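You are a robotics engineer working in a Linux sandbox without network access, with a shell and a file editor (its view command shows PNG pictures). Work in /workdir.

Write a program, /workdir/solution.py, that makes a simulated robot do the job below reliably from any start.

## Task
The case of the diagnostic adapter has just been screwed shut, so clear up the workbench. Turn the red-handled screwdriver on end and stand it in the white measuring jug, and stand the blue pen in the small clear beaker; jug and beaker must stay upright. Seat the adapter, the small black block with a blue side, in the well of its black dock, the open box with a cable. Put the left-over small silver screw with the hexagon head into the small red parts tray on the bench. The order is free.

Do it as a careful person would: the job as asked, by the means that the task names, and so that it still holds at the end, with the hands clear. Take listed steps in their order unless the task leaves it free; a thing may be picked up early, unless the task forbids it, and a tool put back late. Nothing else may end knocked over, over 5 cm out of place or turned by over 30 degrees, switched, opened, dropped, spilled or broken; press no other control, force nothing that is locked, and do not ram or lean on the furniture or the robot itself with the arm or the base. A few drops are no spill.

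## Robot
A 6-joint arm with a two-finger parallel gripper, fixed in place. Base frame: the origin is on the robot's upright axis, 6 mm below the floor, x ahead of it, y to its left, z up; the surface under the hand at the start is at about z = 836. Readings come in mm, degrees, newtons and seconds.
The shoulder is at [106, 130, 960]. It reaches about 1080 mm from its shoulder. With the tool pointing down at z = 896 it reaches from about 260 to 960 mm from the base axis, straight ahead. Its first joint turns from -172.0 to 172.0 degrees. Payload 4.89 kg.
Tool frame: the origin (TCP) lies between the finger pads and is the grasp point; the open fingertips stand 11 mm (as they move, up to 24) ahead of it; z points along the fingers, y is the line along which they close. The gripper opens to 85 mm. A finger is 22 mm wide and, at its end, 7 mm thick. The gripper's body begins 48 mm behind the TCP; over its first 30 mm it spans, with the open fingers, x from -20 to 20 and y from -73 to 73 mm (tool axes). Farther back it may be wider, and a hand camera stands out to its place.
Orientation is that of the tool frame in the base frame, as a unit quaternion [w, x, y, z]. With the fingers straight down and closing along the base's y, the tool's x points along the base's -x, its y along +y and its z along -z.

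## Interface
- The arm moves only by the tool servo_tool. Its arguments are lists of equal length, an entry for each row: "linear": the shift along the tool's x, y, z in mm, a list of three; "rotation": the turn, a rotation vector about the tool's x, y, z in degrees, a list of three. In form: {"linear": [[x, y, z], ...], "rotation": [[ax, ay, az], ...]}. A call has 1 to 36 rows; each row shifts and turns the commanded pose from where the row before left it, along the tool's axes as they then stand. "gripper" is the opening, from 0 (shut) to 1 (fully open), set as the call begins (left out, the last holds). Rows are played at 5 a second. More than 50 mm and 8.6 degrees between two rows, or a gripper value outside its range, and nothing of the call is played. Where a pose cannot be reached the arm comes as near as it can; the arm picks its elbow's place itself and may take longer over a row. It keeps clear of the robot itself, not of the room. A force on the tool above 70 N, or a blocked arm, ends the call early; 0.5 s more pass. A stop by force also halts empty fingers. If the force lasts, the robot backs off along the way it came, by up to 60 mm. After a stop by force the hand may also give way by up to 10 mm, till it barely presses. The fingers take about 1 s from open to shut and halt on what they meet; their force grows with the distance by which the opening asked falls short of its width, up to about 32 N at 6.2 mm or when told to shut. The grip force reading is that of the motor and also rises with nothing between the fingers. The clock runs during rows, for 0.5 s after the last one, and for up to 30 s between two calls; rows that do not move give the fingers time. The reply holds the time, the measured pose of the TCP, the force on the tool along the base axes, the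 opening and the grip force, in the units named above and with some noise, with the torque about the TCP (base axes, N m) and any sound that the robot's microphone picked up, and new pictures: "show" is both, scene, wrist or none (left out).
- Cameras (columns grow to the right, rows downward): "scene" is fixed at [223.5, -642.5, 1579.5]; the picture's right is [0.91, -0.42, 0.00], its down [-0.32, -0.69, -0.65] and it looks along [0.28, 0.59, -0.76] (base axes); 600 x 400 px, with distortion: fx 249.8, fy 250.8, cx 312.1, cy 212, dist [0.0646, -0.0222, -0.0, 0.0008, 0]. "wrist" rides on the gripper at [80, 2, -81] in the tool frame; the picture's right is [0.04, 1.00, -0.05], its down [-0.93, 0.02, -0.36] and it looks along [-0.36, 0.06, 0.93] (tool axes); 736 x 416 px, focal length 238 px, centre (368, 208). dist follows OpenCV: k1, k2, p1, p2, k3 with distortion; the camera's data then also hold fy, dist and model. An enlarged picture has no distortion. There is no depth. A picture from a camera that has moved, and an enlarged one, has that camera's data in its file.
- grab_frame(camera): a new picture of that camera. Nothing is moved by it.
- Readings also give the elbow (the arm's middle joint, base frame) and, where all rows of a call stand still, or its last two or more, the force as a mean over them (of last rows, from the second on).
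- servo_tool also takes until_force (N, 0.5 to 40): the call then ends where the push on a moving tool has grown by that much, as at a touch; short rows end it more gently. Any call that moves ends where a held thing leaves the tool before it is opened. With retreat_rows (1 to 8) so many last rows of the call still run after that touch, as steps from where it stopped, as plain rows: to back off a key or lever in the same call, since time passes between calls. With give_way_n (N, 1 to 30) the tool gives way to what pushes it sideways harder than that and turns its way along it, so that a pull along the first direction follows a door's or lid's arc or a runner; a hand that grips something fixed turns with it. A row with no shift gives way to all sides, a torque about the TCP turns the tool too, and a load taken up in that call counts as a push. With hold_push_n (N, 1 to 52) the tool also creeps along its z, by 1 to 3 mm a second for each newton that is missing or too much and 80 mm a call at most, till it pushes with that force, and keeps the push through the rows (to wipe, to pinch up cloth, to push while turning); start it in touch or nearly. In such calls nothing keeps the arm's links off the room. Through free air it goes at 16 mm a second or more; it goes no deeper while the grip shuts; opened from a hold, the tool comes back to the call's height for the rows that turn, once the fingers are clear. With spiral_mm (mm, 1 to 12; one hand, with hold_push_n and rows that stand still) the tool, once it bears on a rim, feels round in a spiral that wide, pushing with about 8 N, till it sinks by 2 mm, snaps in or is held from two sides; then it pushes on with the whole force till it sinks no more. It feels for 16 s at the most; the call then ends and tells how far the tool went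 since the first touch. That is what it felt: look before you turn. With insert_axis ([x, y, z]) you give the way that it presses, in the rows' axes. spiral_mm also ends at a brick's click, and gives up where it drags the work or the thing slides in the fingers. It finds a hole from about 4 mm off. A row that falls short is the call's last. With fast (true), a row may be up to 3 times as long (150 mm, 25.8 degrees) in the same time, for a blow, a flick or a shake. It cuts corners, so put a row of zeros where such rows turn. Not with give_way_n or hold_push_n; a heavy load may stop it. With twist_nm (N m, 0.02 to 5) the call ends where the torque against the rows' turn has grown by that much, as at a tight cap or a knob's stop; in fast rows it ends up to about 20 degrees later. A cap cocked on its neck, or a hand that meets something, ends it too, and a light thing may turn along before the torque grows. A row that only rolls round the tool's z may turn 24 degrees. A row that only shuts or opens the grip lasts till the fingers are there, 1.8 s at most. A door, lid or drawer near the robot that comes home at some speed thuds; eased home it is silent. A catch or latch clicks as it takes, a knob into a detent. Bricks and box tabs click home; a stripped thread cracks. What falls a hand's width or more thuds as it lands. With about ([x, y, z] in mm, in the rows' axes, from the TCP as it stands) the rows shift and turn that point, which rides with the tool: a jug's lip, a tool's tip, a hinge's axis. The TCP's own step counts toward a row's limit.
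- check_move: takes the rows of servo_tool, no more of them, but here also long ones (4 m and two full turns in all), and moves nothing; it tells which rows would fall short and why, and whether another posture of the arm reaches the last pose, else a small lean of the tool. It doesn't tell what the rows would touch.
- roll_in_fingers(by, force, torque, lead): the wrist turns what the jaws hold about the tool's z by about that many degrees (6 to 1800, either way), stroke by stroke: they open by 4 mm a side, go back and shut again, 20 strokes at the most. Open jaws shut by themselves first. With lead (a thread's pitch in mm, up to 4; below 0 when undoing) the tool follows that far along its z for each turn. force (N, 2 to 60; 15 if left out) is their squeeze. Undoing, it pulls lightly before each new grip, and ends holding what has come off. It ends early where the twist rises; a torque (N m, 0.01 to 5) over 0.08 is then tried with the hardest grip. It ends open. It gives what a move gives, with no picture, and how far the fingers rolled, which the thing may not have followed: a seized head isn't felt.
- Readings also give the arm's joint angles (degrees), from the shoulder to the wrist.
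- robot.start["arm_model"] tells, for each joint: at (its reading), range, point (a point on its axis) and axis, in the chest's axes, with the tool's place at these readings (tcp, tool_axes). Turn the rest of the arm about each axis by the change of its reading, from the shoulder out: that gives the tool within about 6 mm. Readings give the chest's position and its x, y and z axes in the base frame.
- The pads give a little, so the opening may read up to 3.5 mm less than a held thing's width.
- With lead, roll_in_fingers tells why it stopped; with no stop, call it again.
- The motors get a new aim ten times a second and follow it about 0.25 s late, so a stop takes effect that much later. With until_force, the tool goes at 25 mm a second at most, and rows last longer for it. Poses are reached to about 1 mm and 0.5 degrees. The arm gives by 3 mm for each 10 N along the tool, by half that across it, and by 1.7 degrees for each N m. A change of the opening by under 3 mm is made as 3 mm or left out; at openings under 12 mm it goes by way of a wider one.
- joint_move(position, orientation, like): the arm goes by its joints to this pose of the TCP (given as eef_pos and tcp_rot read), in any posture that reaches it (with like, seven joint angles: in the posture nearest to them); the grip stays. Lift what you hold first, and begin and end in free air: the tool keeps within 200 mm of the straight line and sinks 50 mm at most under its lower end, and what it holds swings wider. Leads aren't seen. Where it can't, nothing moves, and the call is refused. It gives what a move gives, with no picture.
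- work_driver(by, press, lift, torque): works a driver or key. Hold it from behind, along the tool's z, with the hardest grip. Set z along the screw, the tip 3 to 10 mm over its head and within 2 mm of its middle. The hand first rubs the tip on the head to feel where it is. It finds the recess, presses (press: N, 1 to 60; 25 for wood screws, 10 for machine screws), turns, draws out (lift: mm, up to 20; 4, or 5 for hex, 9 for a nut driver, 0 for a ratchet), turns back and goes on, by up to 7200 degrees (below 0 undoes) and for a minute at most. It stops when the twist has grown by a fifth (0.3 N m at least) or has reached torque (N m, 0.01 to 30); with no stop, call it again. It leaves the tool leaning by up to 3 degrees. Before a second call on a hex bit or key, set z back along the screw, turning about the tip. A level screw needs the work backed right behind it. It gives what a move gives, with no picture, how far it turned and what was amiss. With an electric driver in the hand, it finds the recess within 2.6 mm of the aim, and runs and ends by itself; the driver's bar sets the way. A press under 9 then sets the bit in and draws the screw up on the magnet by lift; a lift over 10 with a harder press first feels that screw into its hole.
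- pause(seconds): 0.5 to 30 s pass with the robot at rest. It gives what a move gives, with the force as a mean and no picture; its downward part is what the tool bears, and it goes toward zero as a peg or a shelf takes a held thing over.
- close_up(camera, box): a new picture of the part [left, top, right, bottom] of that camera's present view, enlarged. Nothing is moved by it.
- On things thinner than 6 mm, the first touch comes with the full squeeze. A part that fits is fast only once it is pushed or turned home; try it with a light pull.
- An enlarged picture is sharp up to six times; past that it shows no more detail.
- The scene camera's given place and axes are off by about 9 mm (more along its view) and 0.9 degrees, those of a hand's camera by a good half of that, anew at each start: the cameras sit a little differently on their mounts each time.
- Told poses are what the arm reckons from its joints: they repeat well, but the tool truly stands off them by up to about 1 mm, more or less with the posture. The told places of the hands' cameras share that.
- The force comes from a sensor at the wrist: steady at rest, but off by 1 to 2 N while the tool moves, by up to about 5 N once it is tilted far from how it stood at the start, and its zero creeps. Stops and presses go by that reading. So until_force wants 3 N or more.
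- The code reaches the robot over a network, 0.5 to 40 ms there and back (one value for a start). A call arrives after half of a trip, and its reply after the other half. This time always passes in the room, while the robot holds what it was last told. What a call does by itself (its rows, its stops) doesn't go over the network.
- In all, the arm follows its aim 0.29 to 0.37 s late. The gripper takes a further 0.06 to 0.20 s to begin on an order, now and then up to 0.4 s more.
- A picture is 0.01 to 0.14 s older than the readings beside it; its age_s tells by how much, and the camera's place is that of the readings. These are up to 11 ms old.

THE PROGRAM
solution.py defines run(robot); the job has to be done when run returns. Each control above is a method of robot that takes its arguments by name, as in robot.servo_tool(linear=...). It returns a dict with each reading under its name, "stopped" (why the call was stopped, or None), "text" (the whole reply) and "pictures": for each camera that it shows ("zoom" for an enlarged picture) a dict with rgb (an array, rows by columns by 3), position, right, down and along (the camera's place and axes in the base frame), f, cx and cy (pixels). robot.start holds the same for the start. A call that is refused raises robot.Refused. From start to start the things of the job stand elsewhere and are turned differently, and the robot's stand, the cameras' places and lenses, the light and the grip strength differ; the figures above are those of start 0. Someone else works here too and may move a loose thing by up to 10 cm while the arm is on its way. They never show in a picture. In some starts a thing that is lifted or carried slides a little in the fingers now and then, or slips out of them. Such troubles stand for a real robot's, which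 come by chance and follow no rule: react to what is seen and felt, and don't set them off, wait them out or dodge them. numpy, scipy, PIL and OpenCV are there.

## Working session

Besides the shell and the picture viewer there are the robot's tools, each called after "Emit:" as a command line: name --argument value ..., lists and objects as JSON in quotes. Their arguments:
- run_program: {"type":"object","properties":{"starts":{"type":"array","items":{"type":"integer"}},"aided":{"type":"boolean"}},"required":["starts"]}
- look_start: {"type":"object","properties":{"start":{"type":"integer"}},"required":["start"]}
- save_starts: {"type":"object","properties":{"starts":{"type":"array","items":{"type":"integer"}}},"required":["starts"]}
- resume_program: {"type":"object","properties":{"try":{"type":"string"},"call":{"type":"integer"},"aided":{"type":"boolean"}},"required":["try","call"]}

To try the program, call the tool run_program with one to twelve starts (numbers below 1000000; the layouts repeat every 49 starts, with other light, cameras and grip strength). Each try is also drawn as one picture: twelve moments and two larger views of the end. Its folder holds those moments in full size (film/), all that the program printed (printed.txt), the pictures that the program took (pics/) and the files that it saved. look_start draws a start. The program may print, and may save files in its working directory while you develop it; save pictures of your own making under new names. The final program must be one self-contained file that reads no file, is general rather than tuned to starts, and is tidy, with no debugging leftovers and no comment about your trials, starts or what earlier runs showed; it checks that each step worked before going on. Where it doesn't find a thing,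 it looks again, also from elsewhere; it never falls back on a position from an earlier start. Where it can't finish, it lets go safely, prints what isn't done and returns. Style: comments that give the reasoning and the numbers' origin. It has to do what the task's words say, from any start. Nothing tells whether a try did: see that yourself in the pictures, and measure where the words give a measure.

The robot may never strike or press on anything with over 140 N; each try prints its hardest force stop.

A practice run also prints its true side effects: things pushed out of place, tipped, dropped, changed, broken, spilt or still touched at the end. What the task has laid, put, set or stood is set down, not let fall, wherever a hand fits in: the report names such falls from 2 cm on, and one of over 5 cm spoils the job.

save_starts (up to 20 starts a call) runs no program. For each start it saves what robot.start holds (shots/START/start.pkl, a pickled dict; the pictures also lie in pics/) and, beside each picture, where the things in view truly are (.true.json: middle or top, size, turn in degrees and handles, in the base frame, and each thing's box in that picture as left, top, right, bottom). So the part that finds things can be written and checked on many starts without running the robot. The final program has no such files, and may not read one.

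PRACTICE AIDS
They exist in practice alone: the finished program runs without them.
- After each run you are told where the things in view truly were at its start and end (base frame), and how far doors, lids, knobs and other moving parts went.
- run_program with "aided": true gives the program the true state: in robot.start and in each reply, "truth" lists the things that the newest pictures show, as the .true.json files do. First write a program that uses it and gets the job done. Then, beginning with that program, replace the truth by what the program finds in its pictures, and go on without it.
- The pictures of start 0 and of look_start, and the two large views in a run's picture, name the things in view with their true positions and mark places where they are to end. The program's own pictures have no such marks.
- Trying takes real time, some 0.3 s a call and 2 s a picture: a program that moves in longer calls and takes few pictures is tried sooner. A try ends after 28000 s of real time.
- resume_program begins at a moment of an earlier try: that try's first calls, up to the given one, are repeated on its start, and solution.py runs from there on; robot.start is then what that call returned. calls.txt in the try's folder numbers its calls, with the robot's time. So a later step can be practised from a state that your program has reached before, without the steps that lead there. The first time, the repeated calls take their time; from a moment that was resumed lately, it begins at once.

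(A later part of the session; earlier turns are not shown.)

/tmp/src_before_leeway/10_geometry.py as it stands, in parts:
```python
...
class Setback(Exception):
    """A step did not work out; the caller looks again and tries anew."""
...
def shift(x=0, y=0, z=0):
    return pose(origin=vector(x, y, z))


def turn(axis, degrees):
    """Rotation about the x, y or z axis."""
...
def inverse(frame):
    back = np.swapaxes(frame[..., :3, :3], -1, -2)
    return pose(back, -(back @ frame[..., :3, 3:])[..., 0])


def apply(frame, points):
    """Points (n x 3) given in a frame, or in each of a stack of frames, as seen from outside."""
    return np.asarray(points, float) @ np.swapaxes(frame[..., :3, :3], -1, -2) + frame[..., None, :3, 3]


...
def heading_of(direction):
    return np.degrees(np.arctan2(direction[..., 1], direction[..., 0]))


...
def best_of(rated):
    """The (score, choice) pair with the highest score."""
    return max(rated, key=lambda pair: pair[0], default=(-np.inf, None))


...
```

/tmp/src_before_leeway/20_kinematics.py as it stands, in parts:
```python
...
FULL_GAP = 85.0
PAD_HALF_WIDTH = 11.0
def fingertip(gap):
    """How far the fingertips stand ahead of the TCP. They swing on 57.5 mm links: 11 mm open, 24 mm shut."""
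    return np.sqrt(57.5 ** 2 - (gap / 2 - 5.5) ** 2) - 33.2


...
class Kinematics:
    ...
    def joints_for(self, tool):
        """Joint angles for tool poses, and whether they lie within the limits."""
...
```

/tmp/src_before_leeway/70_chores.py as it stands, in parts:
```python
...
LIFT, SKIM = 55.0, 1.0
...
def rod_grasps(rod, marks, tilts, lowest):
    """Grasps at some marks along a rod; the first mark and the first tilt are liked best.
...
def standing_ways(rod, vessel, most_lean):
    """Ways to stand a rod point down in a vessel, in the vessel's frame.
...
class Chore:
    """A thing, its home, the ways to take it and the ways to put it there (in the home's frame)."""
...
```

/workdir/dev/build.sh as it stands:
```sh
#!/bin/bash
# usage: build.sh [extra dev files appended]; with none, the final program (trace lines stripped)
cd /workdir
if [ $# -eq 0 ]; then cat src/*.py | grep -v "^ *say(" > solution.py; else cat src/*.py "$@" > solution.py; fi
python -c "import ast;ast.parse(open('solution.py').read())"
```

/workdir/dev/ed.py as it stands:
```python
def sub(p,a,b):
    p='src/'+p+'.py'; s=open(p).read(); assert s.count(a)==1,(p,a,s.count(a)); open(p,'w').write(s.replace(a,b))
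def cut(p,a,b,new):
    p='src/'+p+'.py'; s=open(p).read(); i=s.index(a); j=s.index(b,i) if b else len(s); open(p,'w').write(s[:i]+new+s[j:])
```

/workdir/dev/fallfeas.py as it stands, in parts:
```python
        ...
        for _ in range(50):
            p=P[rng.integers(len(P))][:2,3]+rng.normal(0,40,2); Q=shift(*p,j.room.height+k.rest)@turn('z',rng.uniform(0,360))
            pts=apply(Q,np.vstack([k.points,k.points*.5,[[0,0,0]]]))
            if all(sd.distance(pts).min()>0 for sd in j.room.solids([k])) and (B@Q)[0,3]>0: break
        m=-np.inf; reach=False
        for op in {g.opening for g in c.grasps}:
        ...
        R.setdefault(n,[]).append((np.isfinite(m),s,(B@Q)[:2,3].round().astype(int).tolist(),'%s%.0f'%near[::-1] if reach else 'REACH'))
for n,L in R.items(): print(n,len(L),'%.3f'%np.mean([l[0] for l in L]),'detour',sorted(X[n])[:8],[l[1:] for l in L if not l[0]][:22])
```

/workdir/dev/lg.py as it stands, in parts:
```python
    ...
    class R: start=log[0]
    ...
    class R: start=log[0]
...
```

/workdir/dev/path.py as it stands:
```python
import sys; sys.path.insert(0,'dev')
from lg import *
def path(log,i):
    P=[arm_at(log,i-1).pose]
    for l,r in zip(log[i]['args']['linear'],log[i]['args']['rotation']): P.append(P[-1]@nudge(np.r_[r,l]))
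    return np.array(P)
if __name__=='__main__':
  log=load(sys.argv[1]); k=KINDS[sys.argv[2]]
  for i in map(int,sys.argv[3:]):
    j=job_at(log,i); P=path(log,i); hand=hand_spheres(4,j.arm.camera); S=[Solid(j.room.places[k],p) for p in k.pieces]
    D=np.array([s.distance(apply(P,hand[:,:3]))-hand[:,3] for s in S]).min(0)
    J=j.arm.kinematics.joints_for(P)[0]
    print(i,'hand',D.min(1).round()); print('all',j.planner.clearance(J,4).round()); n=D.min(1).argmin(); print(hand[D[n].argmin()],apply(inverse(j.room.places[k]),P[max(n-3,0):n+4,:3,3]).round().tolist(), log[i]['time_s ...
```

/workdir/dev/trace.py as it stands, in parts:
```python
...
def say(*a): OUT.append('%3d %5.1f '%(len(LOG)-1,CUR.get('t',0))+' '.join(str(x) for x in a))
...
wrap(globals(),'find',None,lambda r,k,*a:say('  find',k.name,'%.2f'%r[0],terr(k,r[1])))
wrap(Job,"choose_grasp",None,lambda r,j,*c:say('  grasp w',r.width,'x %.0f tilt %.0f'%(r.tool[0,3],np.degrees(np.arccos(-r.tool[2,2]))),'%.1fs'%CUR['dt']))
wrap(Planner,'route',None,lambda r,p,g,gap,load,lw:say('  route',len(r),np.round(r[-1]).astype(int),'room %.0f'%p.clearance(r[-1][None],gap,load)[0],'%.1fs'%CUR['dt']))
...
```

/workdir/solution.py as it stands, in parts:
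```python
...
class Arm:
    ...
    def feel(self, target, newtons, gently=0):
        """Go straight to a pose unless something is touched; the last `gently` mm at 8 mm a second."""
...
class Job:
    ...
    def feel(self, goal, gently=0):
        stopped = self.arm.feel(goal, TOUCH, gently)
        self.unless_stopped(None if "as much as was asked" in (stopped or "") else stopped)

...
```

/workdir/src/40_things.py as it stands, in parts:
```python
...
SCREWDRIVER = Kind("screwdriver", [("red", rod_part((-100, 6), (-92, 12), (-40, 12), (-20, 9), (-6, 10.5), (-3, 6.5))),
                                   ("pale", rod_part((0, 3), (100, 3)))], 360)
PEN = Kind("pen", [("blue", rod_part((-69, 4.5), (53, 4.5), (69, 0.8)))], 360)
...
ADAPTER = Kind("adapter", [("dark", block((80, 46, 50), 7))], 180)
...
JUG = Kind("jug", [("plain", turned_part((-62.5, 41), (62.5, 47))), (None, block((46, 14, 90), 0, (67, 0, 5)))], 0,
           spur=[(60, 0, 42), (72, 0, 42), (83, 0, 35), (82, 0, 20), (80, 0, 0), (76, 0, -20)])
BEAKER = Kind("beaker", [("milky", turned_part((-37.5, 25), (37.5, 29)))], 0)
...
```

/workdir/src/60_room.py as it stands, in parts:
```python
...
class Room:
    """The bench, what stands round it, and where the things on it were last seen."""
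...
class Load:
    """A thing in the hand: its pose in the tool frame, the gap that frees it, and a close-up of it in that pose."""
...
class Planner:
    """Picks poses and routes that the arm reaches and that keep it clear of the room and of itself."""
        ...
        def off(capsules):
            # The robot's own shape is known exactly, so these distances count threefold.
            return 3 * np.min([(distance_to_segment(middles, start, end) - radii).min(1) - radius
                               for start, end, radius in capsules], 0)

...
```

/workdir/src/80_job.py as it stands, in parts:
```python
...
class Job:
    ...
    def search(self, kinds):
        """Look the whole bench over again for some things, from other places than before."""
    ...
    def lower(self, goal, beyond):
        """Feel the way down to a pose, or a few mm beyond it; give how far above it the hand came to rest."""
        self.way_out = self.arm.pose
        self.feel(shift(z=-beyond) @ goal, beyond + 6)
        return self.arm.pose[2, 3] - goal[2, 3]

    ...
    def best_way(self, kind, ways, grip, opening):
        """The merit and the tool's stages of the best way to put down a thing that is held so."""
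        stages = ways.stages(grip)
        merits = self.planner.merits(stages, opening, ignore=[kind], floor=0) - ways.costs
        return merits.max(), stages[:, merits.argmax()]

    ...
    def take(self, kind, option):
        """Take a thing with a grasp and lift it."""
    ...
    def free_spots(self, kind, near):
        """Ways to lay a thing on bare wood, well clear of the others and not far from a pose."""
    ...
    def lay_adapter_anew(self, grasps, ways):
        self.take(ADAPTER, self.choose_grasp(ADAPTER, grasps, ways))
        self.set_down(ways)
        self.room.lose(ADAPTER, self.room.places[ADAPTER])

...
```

View /tmp/b.png

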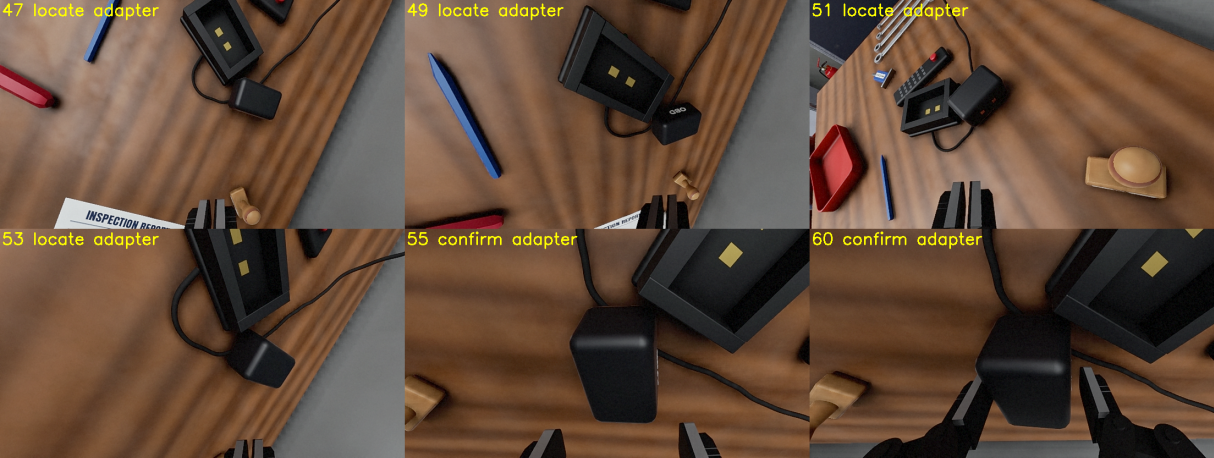

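```bash
cd /workdir && python - <<'EOF'
import sys; sys.path.insert(0,'dev')
from ed import sub,cut
sub('70_chores','''    cost: float

    @property
    def opening(self):
        # 7 mm to spare on each side: things are seen to within 2, and may lie 20 from each other.
        return min(self.width + 14, FULL_GAP)
''','''    cost: float
    skew: float = 0  # the fingers come down so many degrees askew, and swing the thing into line as they shut

    @property
    def opening(self):
        # 7 mm to spare on each side: things are seen to within 2, and may lie 20 from each other.
        skew = np.radians(abs(self.skew))
        return min((self.width + 14 + 2 * PAD_HALF_WIDTH * np.sin(skew)) / np.cos(skew), FULL_GAP)

    def work(self, place):
        """The tool's pose at a thing that lies so."""
        tips = shift(*apply(self.tool, [(0, 0, fingertip(self.width))])[0])
        return place @ tips @ turn("z", self.skew) @ inverse(tips) @ self.tool

    def load(self, kind):
        return Load(kind, inverse(self.tool), replace(self, skew=0).opening)
''')
sub('70_chores','''            for x, tilt, heading in itertools.product(marks, tilts, (0, 180))]

''','''            for x, tilt, heading in itertools.product(marks, tilts, (0, 180))]


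def skewed(grasps):
    """The last resort for a rod that lies crosswise where the hand only gets to by tilting."""
    return [replace(option, skew=skew, cost=option.cost + 20 + 0.4 * abs(skew))
            for option in grasps for skew in (-50, -25, 25, 50)]

''')
sub('70_chores','''    Chore(PEN, BEAKER, rod_grasps(PEN, (-32, -50, 5, 42), (20, -44, -28, -10, 5, 30, 40), SKIM),
''','''    Chore(PEN, BEAKER, rod_grasps(PEN, (-32, -50, 5, 42), (20, -44, -28, -10, 5, 30, 40), SKIM)
          + skewed(rod_grasps(PEN, (-20, -52, 42), (20, 36, 0, -20, -36), SKIM)),
''')
sub('70_chores','''(34, -44, -28, -10, 5, 20, 44), 2.5),
''','''(34, -44, -28, -10, 5, 20, 44), 2.5)
          + skewed(rod_grasps(SCREWDRIVER, (-56,), (25, 0, -25), 2.5)),
''')
cut('80_job','    def best_way(','    def take(','''    def best_way(self, load, ways):
        """The merit and the tool's stages of the best of some ways to put a load down."""
        stages = ways.stages(load.grip)
        merits = self.planner.merits(stages, load.opening, ignore=[load.kind], floor=0) - ways.costs
        return merits.max(), stages[:, merits.argmax()]

    def choose_grasp(self, kind, options, ways):
        """The grasp that suits both where the thing lies and the ways to put it down."""
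        works = [option.work(self.room.places[kind]) for option in options]
        # A thing that is swung round needs room as well.
        merits = [self.planner.merits(np.array([[work], [shift(z=LIFT) @ work]]), option.opening, ignore=[kind],
                                      floor=0, load=option.load(kind) if option.skew else None)[0] - option.cost
                  for work, option in zip(works, options)]
        rated = []
        for k in np.argsort(merits)[::-1]:
            # The fingers have to close on the level. Putting down only lowers a merit, so poor ones are skipped.
            if abs(works[k][2, 1]) < 0.5 and merits[k] > best_of(rated)[0]:
                # A grasp that does not lead there still serves to lay the thing somewhere better.
                onward = max(self.best_way(options[k].load(kind), ways)[0], -200)
                rated.append((merits[k] + onward, options[k]))
        if not rated:
            raise Setback(f"the hand cannot get at the {kind.name}")
        return best_of(rated)[1]

''')
sub('80_job','work = places[kind] @ option.tool','work = option.work(places[kind])')
sub('80_job','''        short = self.lower(work, 6 if thin else 0)
''','''        lengthening = (fingertip(option.width) - fingertip(option.opening)) * work[2, 2]
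        short = self.lower(shift(z=lengthening) @ work, 6) if thin else self.lower(work, 0)
''')
sub('80_job','''        # Thin things leave no room for the 2 mm by which the bench's height may be off, so touch it.
''','''        # Thin things leave no room for the 2 mm by which the bench's height may be off. So the
        # fingers touch it, allowing for how much farther they will reach once they are shut.
''')
sub('80_job','''self.load = Load(kind, inverse(arm.pose) @ (seen if off > 5 else place), option.opening)''','''self.load = replace(option.load(kind), grip=inverse(arm.pose) @ (seen if off > 5 else place))''')
sub('80_job','self.best_way(kind, ways, self.load.grip, opening)','self.best_way(self.load, ways)')
sub('80_job','''    def lay_adapter_anew(self, grasps, ways):
        self.take(''','''    def lay_adapter_anew(self, grasps, ways, width=52):
        """Move the adapter from where it has fallen. On its side it is 50 mm across, and more if it lies on a cable."""
        grasps = [replace(option, width=max(option.width, width)) for option in grasps]
        self.take(''')
sub('80_job','''            self.lay_adapter_anew([replace(option, width=max(option.width, 60)) for option in chore.grasps],
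                                  self.free_spots(ADAPTER, place))
''','''            self.lay_adapter_anew(chore.grasps, self.free_spots(ADAPTER, place), 60)
''')
EOF
sed -i "s/'x %.0f tilt %.0f'%(r.tool\[0,3\],/'skew',r.skew,'x %.0f tilt %.0f'%(r.tool[0,3],/" dev/trace.py
python - <<'EOF'
s=open('/workdir/dev/fallfeas.py').read()
a=s.index('        m=-np.inf'); b=s.index('        near=')
s=s[:a]+'''        m=[-np.inf]*2; reach=False
        for op in {g.opening for g in c.grasps if not g.skew}:
            W=np.array([g.work(Q) for g in c.grasps if g.opening==op and not g.skew]); st=np.array([W,shift(z=LIFT)@W])
            m[0]=max(m[0],j.planner.merits(st,op,ignore=[k],floor=0).max()); reach|=j.arm.kinematics.joints_for(st)[1].all(0).any()
        if m[0]==-np.inf:
            N[n]=N.get(n,0)+1
            for g in c.grasps:
                if g.skew:
                    W=g.work(Q)[None]; st=np.array([W,shift(z=LIFT)@W]); reach|=j.arm.kinematics.joints_for(st)[1].all(0).any()
                    m[1]=max(m[1],j.planner.merits(st,g.opening,ignore=[k],floor=0,load=g.load(k)).max())
        m=max(m)
'''+s[b:]
s=s.replace('R={};','R={}; N={};').replace("p=P[rng.integers(len(P))][:2,3]+rng.normal(0,40,2)","p=P[min(rng.integers(len(P)*1.2),len(P)-1)][:2,3]+rng.normal(0,55,2)").replace("print(n,len(L),","print(n,len(L),'plain fails',N.get(n),").replace("'detour',sorted(X[n])[:8],","")
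open('/workdir/dev/fallfeas.py','w').write(s)
EOF
dev/build.sh dev/trace.py; python dev/fallfeas.py
```

```text
adapter 324 plain fails 14 0.957 [(30, [654, 911], 'REACH'), (30, [613, 1138], 'REACH'), (30, [650, 996], 'REACH'), (19, [617, 949], 'dock44'), (19, [564, 1156], 'REACH'), (26, [618, 865], 'tamp9'), (3, [629, 996], 'REACH'), (3, [656, 981], 'REACH'), (21, [648, 755], 'ttle18'), (15, [668, 827], 'dock18'), (12, [625, 1072], 'REACH'), (12, [658, 978], 'REACH'), (12, [632, 999], 'REACH'), (12, [613, 1055], 'dock40')]
screw 312 plain fails 3 0.990 [(34, [111, 1132], 'tray3'), (35, [164, 1019], 'tray2'), (3, [116, 1094], 'tray0')]
pen 312 plain fails 45 0.901 [(36, [588, 340], 'uter33'), (36, [624, 371], 'uter34'), (34, [651, 601], 'ttle36'), (31, [490, 331], 'uter10'), (31, [609, 291], 'aker20'), (30, [633, 574], 'aker8'), (30, [627, 654], 'tamp22'), (30, [666, 513], 'aker47'), (19, [652, 414], 'aker19'), (26, [579, 550], 'aker3'), (26, [612, 557], 'ttle0'), (18, [557, 329], 'uter18'), (18, [612, 360], 'aker23'), (17, [628, 298], 'uter4'), (38, [535, 381], 'aker21'), (38, [657, 351], 'uter45'), (27, [587, 295], 'aker6'), (27, [647, 257], 'uter25'), (25, [697, 342], 'REACH'), (25, [695, 373], 'REACH'), (24, [558, 586], 'ttle3'), (24, [649, 435], 'aker20')]
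screwdriver 312 plain fails 17 0.955 [(36, [50, 547], 'jug0'), (34, [74, 400], 'jug25'), (31, [77, 668], 'jug19'), (28, [52, 653], 'jug10'), (22, [145, 518], 'jug2'), (18, [174, 413], 'jug0'), (18, [260, 424], 'jug21'), (18, [262, 534], 'jug2'), (38, [122, 213], 'jug0'), (27, [42, 353], 'jug20'), (25, [166, 426], 'jug0'), (13, [87, 174], 'jug4'), (13, [153, 266], 'jug4'), (10, [126, 537], 'jug3')]
```

```bash
cd /workdir && python - <<'EOF'
import sys; sys.path.insert(0,'dev')
from ed import sub,cut
sub('70_chores','def rod_grasps(rod, marks, tilts, lowest):','def rod_grasps(rod, width, lowest, marks, tilts):')
sub('70_chores','tilt, 2 * rod.rest, lowest,','tilt, width, lowest,')
cut('70_chores','    Chore(PEN, BEAKER,','\n\ndef seen_at_home','''    Chore(PEN, BEAKER,
          rod_grasps(PEN, 9, SKIM, (-32, -50, -60, 5, 46), (20, -54, -44, -28, -10, 5, 30, 40, 52))
          + skewed(rod_grasps(PEN, 9, SKIM, (-20, -54, 44), (20, 36, 0, -20, -36))),
          standing_ways(PEN, BEAKER, 20)),
    # Where its handle lies hard against something, it is fetched by its shaft.
    Chore(SCREWDRIVER, JUG,
          rod_grasps(SCREWDRIVER, 24, 2.5, (-56, -74), (34, -44, -28, -10, 5, 20, 44))
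          + rod_grasps(SCREWDRIVER, 6, 2.5, (25, 55, 85), (0, -20, 20)),
          standing_ways(SCREWDRIVER, JUG, 22)),
]
''')
EOF
dev/build.sh dev/trace.py; python dev/fallfeas.py | tail -2
```

```text
pen 312 plain fails 45 0.901 [(36, [588, 340], 'uter33'), (36, [624, 371], 'uter34'), (34, [651, 601], 'ttle36'), (31, [490, 331], 'uter10'), (31, [609, 291], 'aker20'), (30, [633, 574], 'aker8'), (30, [627, 654], 'tamp22'), (30, [666, 513], 'aker47'), (19, [652, 414], 'aker19'), (26, [612, 557], 'ttle0'), (18, [557, 329], 'uter18'), (18, [612, 360], 'aker23'), (17, [628, 298], 'uter4'), (38, [535, 381], 'aker21'), (38, [657, 351], 'uter45'), (27, [587, 295], 'aker6'), (27, [647, 257], 'uter25'), (25, [697, 342], 'REACH'), (25, [695, 373], 'REACH'), (25, [604, 429], 'aker2'), (24, [558, 586], 'ttle3'), (24, [649, 435], 'aker20')]
screwdriver 312 plain fails 2 0.994 [(34, [74, 400], 'jug25'), (13, [87, 174], 'jug4')]
```

```bash
cd /workdir && python - <<'EOF'
import sys; sys.path.insert(0,'dev')
from ed import sub,cut
sub('70_chores','(-32, -50, -60, 5, 46), (20, -54, -44, -28, -10, 5, 30, 40, 52))','(-32, -50, 5, 42), (20, -44, -28, -10, 5, 30, 40))')
s=open('dev/fallfeas.py').read()
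s=s.replace("        m=max(m)\n",'''        m=max(m)
        if m==-np.inf and k is PEN:
            G=rod_grasps(PEN,9,SKIM,(-60,-40,-20,0,20,46),range(-50,51,10)); row=[]
            for sk in (0,12,25,38,50,65):
                H=[replace(g,skew=sg*sk) for g in G for sg in (1,-1)]; W=np.array([g.work(Q) for g in H]); st=np.array([W,shift(z=LIFT)@W])
                a=np.flatnonzero(np.isfinite(j.planner.merits(st,H[0].opening,ignore=[k],floor=0)))
                b=[i for i in a if np.isfinite(j.planner.merits(st[:,[i]],H[0].opening,ignore=[k],floor=0,load=H[i].load(k))[0])]
                row.append('%d/%d'%(len(b),len(a)))
            print(s,(B@Q)[:2,3].round(),round(heading_of((B@Q)[:3,0])),row)
''')
s=s[:s.index('for n,L in R.items')]
open('/tmp/ff2.py','w').write(s)
EOF
python /tmp/ff2.py | tr -d "',"
```

```text
36 [588. 340.] 179 [0/0 0/0 2/2 0/0 0/1 0/2]
36 [624. 371.] -149 [0/0 0/0 0/0 0/0 0/0 1/7]
34 [651. 601.] -68 [0/0 0/0 0/0 0/0 0/0 0/0]
31 [490. 331.] 173 [0/0 0/0 0/0 0/2 0/9 1/7]
31 [609. 291.] 99 [0/0 1/1 2/2 0/0 0/0 0/0]
30 [633. 574.] 169 [0/0 0/1 0/1 0/1 0/2 0/0]
30 [627. 654.] -67 [0/0 2/2 0/0 0/0 0/0 0/0]
30 [666. 513.] 74 [0/0 0/0 0/0 0/0 0/1 0/3]
19 [652. 414.] 113 [0/0 0/0 0/2 0/0 0/0 0/0]
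26 [579. 550.] -29 [0/2 1/2 0/1 0/4 0/0 0/3]
26 [612. 557.] -35 [0/0 0/0 0/0 0/1 0/0 0/0]
18 [557. 329.] 171 [0/0 0/0 0/0 0/2 0/3 0/1]
18 [612. 360.] -111 [0/0 0/0 0/0 0/3 0/4 0/6]
17 [628. 298.] -8 [0/0 0/0 0/0 0/0 0/0 0/0]
38 [535. 381.] -144 [0/0 0/0 0/0 2/3 1/4 0/8]
38 [657. 351.] -140 [0/0 0/0 0/0 0/0 0/0 3/3]
27 [587. 295.] -98 [0/0 0/0 0/0 0/4 0/4 0/2]
27 [647. 257.] 31 [0/0 0/0 0/0 0/0 0/0 0/0]
25 [697. 342.] 72 [0/0 0/0 0/0 0/0 0/0 0/0]
25 [695. 373.] -101 [0/0 0/0 0/0 0/0 0/0 0/0]
24 [558. 586.] -99 [0/0 0/0 0/9 0/18 0/19 10/24]
24 [649. 435.] 32 [0/0 0/0 2/5 2/5 1/3 3/9]
3 [628. 337.] 18 [0/0 0/0 0/0 0/0 0/0 0/0]
3 [613. 343.] -176 [0/0 0/0 0/0 0/0 0/0 0/0]
3 [671. 327.] -78 [0/0 0/0 0/0 0/0 0/0 0/0]
15 [650. 714.] -180 [0/0 0/0 4/4 0/0 0/0 0/0]
8 [639. 246.] 28 [0/0 0/0 0/0 0/0 0/0 0/0]
8 [607. 387.] -148 [0/0 0/0 0/0 0/0 0/7 2/15]
2 [633. 339.] -121 [0/0 0/0 0/0 0/0 6/6 4/4]
2 [655. 429.] -103 [0/0 0/0 0/0 0/0 2/6 4/26]
11 [569. 408.] 132 [0/0 0/2 0/1 0/5 0/6 0/9]
```

```bash
cd /workdir && python - <<'EOF'
import sys; sys.path.insert(0,'dev')
from ed import sub,cut
sub('70_chores','(-20, -54, 44), (20, 36, 0, -20, -36))','(-20, -56, 44), (20, 30, 40, 10, 0, -10, -20, -30, -40))')
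sub('70_chores','for skew in (-50, -25, 25, 50)','for skew in (-65, -45, -22, 22, 45, 65)')
EOF
cat > /tmp/stage3.py <<'EOF'

_cg=Job.choose_grasp; _n={}
def _forced(j,kind,options,ways):
    _n[kind]=_n.get(kind,0)+1
    if kind is SCREWDRIVER and _n[kind]<=2: options=[o for o in options if o.width==6 and (_n[kind]==1 or (o.tool[0,3]>70 and o.tool[2,2]>-.99))]
    return _cg(j,kind,options,ways)
Job.choose_grasp=_forced
CHORES=CHORES[2:]
EOF
dev/build.sh dev/trace.py /tmp/stage3.py; tail -2 runs/028_start206/calls.txt
```

```text
213 415.9 s close_up
214 419.1 s servo_tool
```

Emit:
resume_program --try "028_start206" --call 108 --aided true

```text
start 206: the program crashed; ended at 213 s after 0 calls; force stops 0; side effects: none; picture: runs/029_start206/film.png
truly, at the start (base frame, mm): screwdriver middle [602.0, -38.0, 839.0], turned 119.0 degrees; measuring jug middle [325.0, -382.0, 890.0], turned 21.0 degrees; pen middle [807.0, -65.0, 832.0], turned -34.0 degrees; beaker middle [640.0, -704.0, 865.0], turned -154.0 degrees; diagnostic adapter middle [739.0, -268.0, 852.0], turned -26.0 degrees; adapter dock well top [916.0, -148.0, 837.0], turned 54.0 degrees; adapter dock middle [916.0, -148.0, 843.0], turned 54.0 degrees; eight millimetre bolt middle [701.0, -181.0, 834.0], turned 38.0 degrees; parts tray middle [838.0, 155.0, 842.0], turned 42.0 degrees; computer power key middle [376.0, -669.0, 987.0], slid to -0.0 (shut 0.0, open 4.0); sanitiser pump middle [779.0, -514.0, 1012.0], slid to -0.0 (shut 0.0, open 13.0); report sheet middle [621.0, -453.0, 828.0], its own corners [[443.0, -490.0, 827.0], [597.0, -633.0, 828.0], [799.0, -415.0, 828.0], [645.0, -272.0, 828.0]], 100% lying open
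truly, at the end (base frame, mm): screwdriver middle [602.0, -38.0, 839.0], turned 119.0 degrees; measuring jug middle [325.0, -382.0, 890.0], turned 21.0 degrees; pen middle [757.0, -693.0, 832.0], turned 68.0 degrees; beaker middle [637.0, -705.0, 865.0], turned -154.0 degrees; diagnostic adapter middle [916.0, -148.0, 862.0], turned 54.0 degrees; adapter dock well top [916.0, -148.0, 837.0], turned 54.0 degrees; adapter dock middle [916.0, -148.0, 843.0], turned 54.0 degrees; parts tray middle [838.0, 155.0, 842.0], turned 42.0 degrees; sanitiser pump middle [779.0, -514.0, 1012.0], slid to -0.0 (shut 0.0, open 13.0); sanitiser bottle middle [787.0, -521.0, 905.0], turned -132.0 degrees; report sheet middle [621.0, -453.0, 828.0], its own corners [[443.0, -490.0, 827.0], [597.0, -633.0, 828.0], [799.0, -415.0, 828.0], [645.0, -272.0, 828.0]], 100% lying open; rubber stamp middle [852.0, -367.0, 866.0], turned -134.0 degrees; car key middle [454.0, -588.0, 835.0], turned -52.0 degrees; small computer middle [456.0, -741.0, 987.0], turned -132.0 degrees; display plug middle [830.0, -641.0, 1489.0], turned -132.0 degrees
truly, parts that move: computer power key slides from 0 (shut) to 4 (open) mm: -0 at the start, -0 to -0 on the way, -0 at the end; sanitiser pump slides from 0 (shut) to 13 (open) mm: -0 at the start, -0 to -0 on the way, -0 at the end; workbench right drawer slides from 0 (shut) to 440 (open) mm: 0 at the start, 0 to 0 on the way, 0 at the end; workbench drawer lock turns from 0 (shut) to 90 (open) degrees: 90 at the start, 90 to 90 on the way, 90 at the end; workbench left drawer slides from 0 (shut) to 440 (open) mm: 0 at the start, 0 to 0 on the way, 0 at the end
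Traceback (most recent call last):
  File "solution.py", line 1837, in run
    try: _run(Proxy(robot))
         ~~~~^^^^^^^^^^^^^^
  File "solution.py", line 1764, in run
    job, left = Job(robot), CHORES
                ~~~^^^^^^^
  File "solution.py", line 1818, in g
    try: r=f(*a,**k)
           ~^^^^^^^^
  File "solution.py", line 1347, in __init__
    self.arm = Arm(robot)
               ~~~^^^^^^^
  File "solution.py", line 836, in __init__
    self.told_camera = inverse(self.pose) @ View(robot.start["pictures"]["wrist"]).told
                                                 ~~~~~~~~~~~~~~~~~~~~~~~^^^^^^^^^
KeyError: 'wrist'
```

```bash
cd /workdir && cat > dev/resume.py <<'EOF'

def resumed(path,call,fallen=()):
    global run
    old=pickle.load(open('/workdir/runs/'+path+'/log.pkl','rb')); first=old[0]; b=old[call]['belief']; del old
    for p in first['pictures'].values(): p['rgb']=cv2.imdecode(p['rgb'],1)
    init=Job.__init__
    def restored(j,robot):
        robot.start=first; init(j,robot); j.arm.reading=robot.pause(seconds=0.5); j.arm.mount=b['mount']; j.room=Room(b['bench'])
        j.room.places={k:b['places'][k.name] for k in Room.KINDS if k.name in b['places']}; j.room.fallen=set(fallen); j.planner=Planner(j.arm,j.room); j.search([])
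    Job.__init__=restored
EOF
(cat /tmp/stage3.py; echo "resumed('028_start206',108,[PEN])") > /tmp/stage4.py; dev/build.sh dev/trace.py dev/resume.py /tmp/stage4.py
```

```text
(no output)
```

Emit:
resume_program --try "028_start206" --call 108 --aided true

```text
start 206: the program ran to its end; ended at 467 s after 135 calls; force stops 0; side effects: none; picture: runs/030_start206/film.png
truly, at the start (base frame, mm): screwdriver middle [602.0, -38.0, 839.0], turned 119.0 degrees; measuring jug middle [325.0, -382.0, 890.0], turned 21.0 degrees; pen middle [807.0, -65.0, 832.0], turned -34.0 degrees; beaker middle [640.0, -704.0, 865.0], turned -154.0 degrees; diagnostic adapter middle [739.0, -268.0, 852.0], turned -26.0 degrees; adapter dock well top [916.0, -148.0, 837.0], turned 54.0 degrees; adapter dock middle [916.0, -148.0, 843.0], turned 54.0 degrees; eight millimetre bolt middle [701.0, -181.0, 834.0], turned 38.0 degrees; parts tray middle [838.0, 155.0, 842.0], turned 42.0 degrees; computer power key middle [376.0, -669.0, 987.0], slid to -0.0 (shut 0.0, open 4.0); sanitiser pump middle [779.0, -514.0, 1012.0], slid to -0.0 (shut 0.0, open 13.0); report sheet middle [621.0, -453.0, 828.0], its own corners [[443.0, -490.0, 827.0], [597.0, -633.0, 828.0], [799.0, -415.0, 828.0], [645.0, -272.0, 828.0]], 100% lying open
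truly, at the end (base frame, mm): screwdriver middle [353.0, -367.0, 921.0], turned -138.0 degrees; measuring jug middle [325.0, -382.0, 890.0], turned 20.0 degrees; pen middle [645.0, -720.0, 893.0], turned 119.0 degrees; beaker middle [638.0, -706.0, 865.0], turned -154.0 degrees; diagnostic adapter middle [916.0, -148.0, 862.0], turned 54.0 degrees; adapter dock well top [916.0, -148.0, 837.0], turned 54.0 degrees; adapter dock middle [916.0, -148.0, 843.0], turned 54.0 degrees; eight millimetre bolt middle [839.0, 153.0, 838.0], turned -48.0 degrees; parts tray middle [838.0, 155.0, 842.0], turned 42.0 degrees; computer power key middle [376.0, -669.0, 987.0], slid to -0.0 (shut 0.0, open 4.0); sanitiser pump middle [779.0, -514.0, 1012.0], slid to -0.0 (shut 0.0, open 13.0); report sheet middle [621.0, -453.0, 828.0], its own corners [[443.0, -490.0, 827.0], [597.0, -633.0, 828.0], [799.0, -415.0, 828.0], [645.0, -272.0, 828.0]], 100% lying open
truly, parts that move: computer power key slides from 0 (shut) to 4 (open) mm: -0 at the start, -0 to -0 on the way, -0 at the end; sanitiser pump slides from 0 (shut) to 13 (open) mm: -0 at the start, -0 to -0 on the way, -0 at the end; workbench right drawer slides from 0 (shut) to 440 (open) mm: 0 at the start, 0 to 0 on the way, 0 at the end; workbench drawer lock turns from 0 (shut) to 90 (open) degrees: 90 at the start, 90 to 90 on the way, 90 at the end; workbench left drawer slides from 0 (shut) to 440 (open) mm: 0 at the start, 0 to 0 on the way, 0 at the end
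Setback: the pen cannot be put down there as it is held.
Setback: the screwdriver cannot be put down there as it is held.
Setback: the screwdriver cannot be put down there as it is held.
Setback: the screwdriver slipped out of the fingers.
All four things are seen to be in their places.
```

```bash
cd /workdir && grep -E "grasp w|gap 0|along|slid|INHAND|MOVED|SETBACK|feel|LAY" runs/030_start206/trace.txt | cut -c1-110 | head -48
```

```text
 29 257.9   grasp w 9 skew 45 x -7 tilt 30 1.0s
 31 265.0   feel [ 0.4 -0.6  0.2] F [0.2, -0.2, 0.1]
 35 271.0   feel [-0.6 -0.2  4. ] F [0.4, 0.6, 0.5]
 37 275.2   gap 0 -> 8.8
 38 275.2   along -2.0
 39 275.2    INHAND off [-2.9  0.4 -2.9 89.6] gap None
 40 277.0   SETBACK the pen cannot be put down there as it is held
 40 277.0 SET_DOWN PEN LAY
 43 286.0   slid [-2.5 -5.9  4. ]
 45 290.9   feel [ 0.7  0.3 10.3] F [-1.0, -1.6, 2.4]
 51 302.5   grasp w 9 skew 0 x -34 tilt 5 2.2s
 56 314.5   feel [-0.5  0.4  1.6] F [0.1, 0.3, 0.5]
 58 317.9   gap 0 -> 8.8
 59 317.9   along -1.0
 60 317.9    INHAND off [-0.5  0.6 -0.4 89.7] gap None
 62 327.9    INHAND off [-0.6  0.6 -0.6 19.9] gap 8.8
 63 327.9   slid [ 0. -0.  0.]
 66 334.3   feel [ 0.2  0.  -0.1] F [1.9, -1.9, 0.0]
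 78 355.2   grasp w 6 skew 0 x 25 tilt 0 3.9s
 83 368.0   feel [ 0.5  0.3 -0.4] F [-0.2, 0.1, 0.7]
 84 370.1   gap 0 -> 6.0
 85 370.1   along 0.0
 87 371.9   SETBACK the screwdriver cannot be put down there as it is held
 87 371.9 SET_DOWN SCREWDRIVER LAY
 89 376.5   slid [3.2 1.3 3. ]
 91 381.4   feel [ 0.4 -0.3  7.4] F [-0.3, 0.2, 1.1]
 97 392.7   grasp w 6 skew 0 x 79 tilt 20 0.9s
102 402.6   feel [ 0.7 -0.4 -0. ] F [-1.7, -1.8, 1.6]
103 404.5   gap 0 -> 6.0
104 404.5   along -7.0
105 404.5    INHAND off [ 6.8  0.2 -0.4 -0.3] gap None
106 406.3   SETBACK the screwdriver cannot be put down there as it is held
106 406.3 SET_DOWN SCREWDRIVER LAY
107 411.7    INHAND off [ 39.2  -1.4 -89.8 -19.2] gap 0.0
107 411.7   SETBACK the screwdriver slipped out of the fingers
113 421.6   grasp w 24 skew 0 x -67 tilt 34 1.0s
118 431.5   feel [0.2 1.  0.2] F [-1.0, -1.9, 1.0]
119 433.8   gap 0 -> 24.1
120 433.8   along 0.0
124 443.9   slid [ 0. -0. -0.]
127 452.7   feel [-0.1 -0.1 -1. ] F [-2.0, -2.7, 1.0]
```

```bash
cd /workdir && sed -n '/grasp w/,/done? adapter/p' runs/028_start205/trace.txt | grep -v -E "route|find" | head -36 | cut -c1-110; python dev/lg.py runs/028_start205 3 0.55 80 86
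```

```text
 23  43.6   grasp w 46 x -8 tilt 32 0.5s
 23  43.6 TAKE ADAPTER
 28  53.2   feel [0.  0.1 0.2] F [0.6, 0.3, -0.1]
 31  56.8   gap 0 -> 46.4
 32  58.5 SET_DOWN ADAPTER
 34  63.8   home dock 0 0.00
 35  66.1   feel [ 0.3  0.3 34.5] F [0.3, 1.1, 0.3]
 36  66.1   home dock 129 0.00
 39  72.2   feel [-0.2  0.6  8.2] F [0.3, 0.7, -0.3]
 41  76.6   feel [-0.6 -0.2  0.5] F [-0.9, 0.5, -1.3]
 42  77.9   feel [-0.6 -0.1 30. ] F [0.1, 1.2, -0.6]
 42  77.9   swept [1. 1. 0.] short 22.0
 45  83.3   feel [-0.1 -0.6 12.9] F [0.0, 0.4, 0.4]
 47  87.8   feel [ 0.1 -0.4  0. ] F [0.0, 1.2, -1.6]
 48  88.9   feel [ 0.3 -0.4 29.7] F [0.1, 0.1, -0.9]
 48  88.9   swept [-1.  1.  0.] short 21.7
 48  88.9   SETBACK the adapter did not go into the dock
 49  90.3 SET_DOWN ADAPTER LAY
 52  97.4   feel [-0.3 -0.2  8.2] F [0.1, 0.5, -0.3]
 53  99.2   gap 60 -> 60.5
 60 108.7   grasp w 46 x -8 tilt 32 0.4s
 60 108.7 TAKE ADAPTER
 65 117.9   feel [ 0.3  0.4 -0.4] F [0.4, 1.0, 0.4]
 68 121.7   gap 0 -> 46.1
 69 123.4 SET_DOWN ADAPTER
 71 125.5   home dock 0 0.00
 72 127.8   feel [ 0.6  0.2 34.5] F [0.3, 0.1, 0.1]
 73 127.8   home dock 139 0.00
 76 133.8   feel [ 0.3 -0.   8.1] F [0.2, 0.3, 0.0]
 78 138.3   feel [-0.6 -0.5  0.4] F [-0.5, 1.4, -2.5]
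 80 141.9   feel [-0.6 -0.1  8.4] F [-0.1, 0.1, 0.9]
 80 141.9   swept [1. 1. 0.] short 0.4
 81 150.5   gap 60 -> 60.2
 82 152.2    MOVED diagnostic adapter [951.0, -242.0, 857.0] -> [951.0, -237.0, 857.0] 54.0 0
 86 156.7   label [4.2 4. ] [4.5 4. ]
 86 156.7   done? adapter True 0.71
```

View /tmp/b.png

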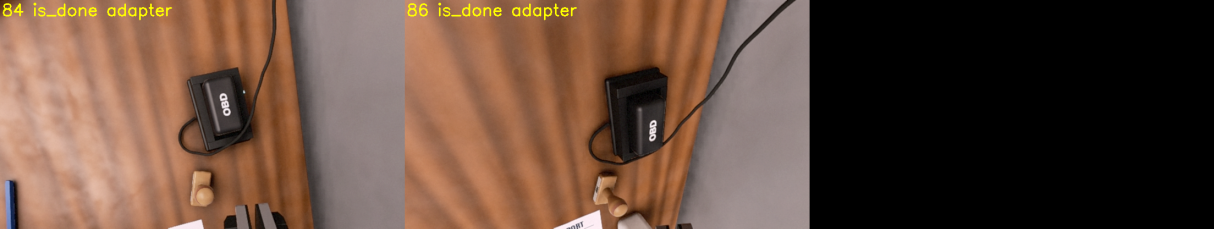

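```bash
cd /workdir && python - <<'EOF'
import sys; sys.path.insert(0,'dev')
from ed import sub,cut
sub('80_job','''                self.feel(shift(z=depth + 2) @ past @ rest)
                short = self.lower(past @ rest, 8)
                say('  swept',corner.round(),'short %.1f'%short)
''','''                for aim in (past @ rest, rest):
                    if short > 2.5:
                        self.feel(shift(z=depth + 2) @ aim)
                        short = self.lower(aim, 8)
                        say('  swept',corner.round(),'short %.1f'%short)
''')
sub('80_job','''are tried first. Each sweep runs 2.5 mm past the middle, in case it was the rim that stopped
        it. Touching the rim also tells the adapter's height, should it have slid.''','''are tried first. Each sweep runs 2.5 mm past the middle, in case it was the rim that stopped
        it, and then back. Touching the rim also tells the adapter's height, should it have slid.''')
EOF
dev/build.sh; awk 'length>120{print FILENAME": "FNR": "length}' solution.py; dev/build.sh dev/trace.py; df -h /workdir | tail -1
```

```text
/dev/vda        252G  6.9G   75G   9% /
```

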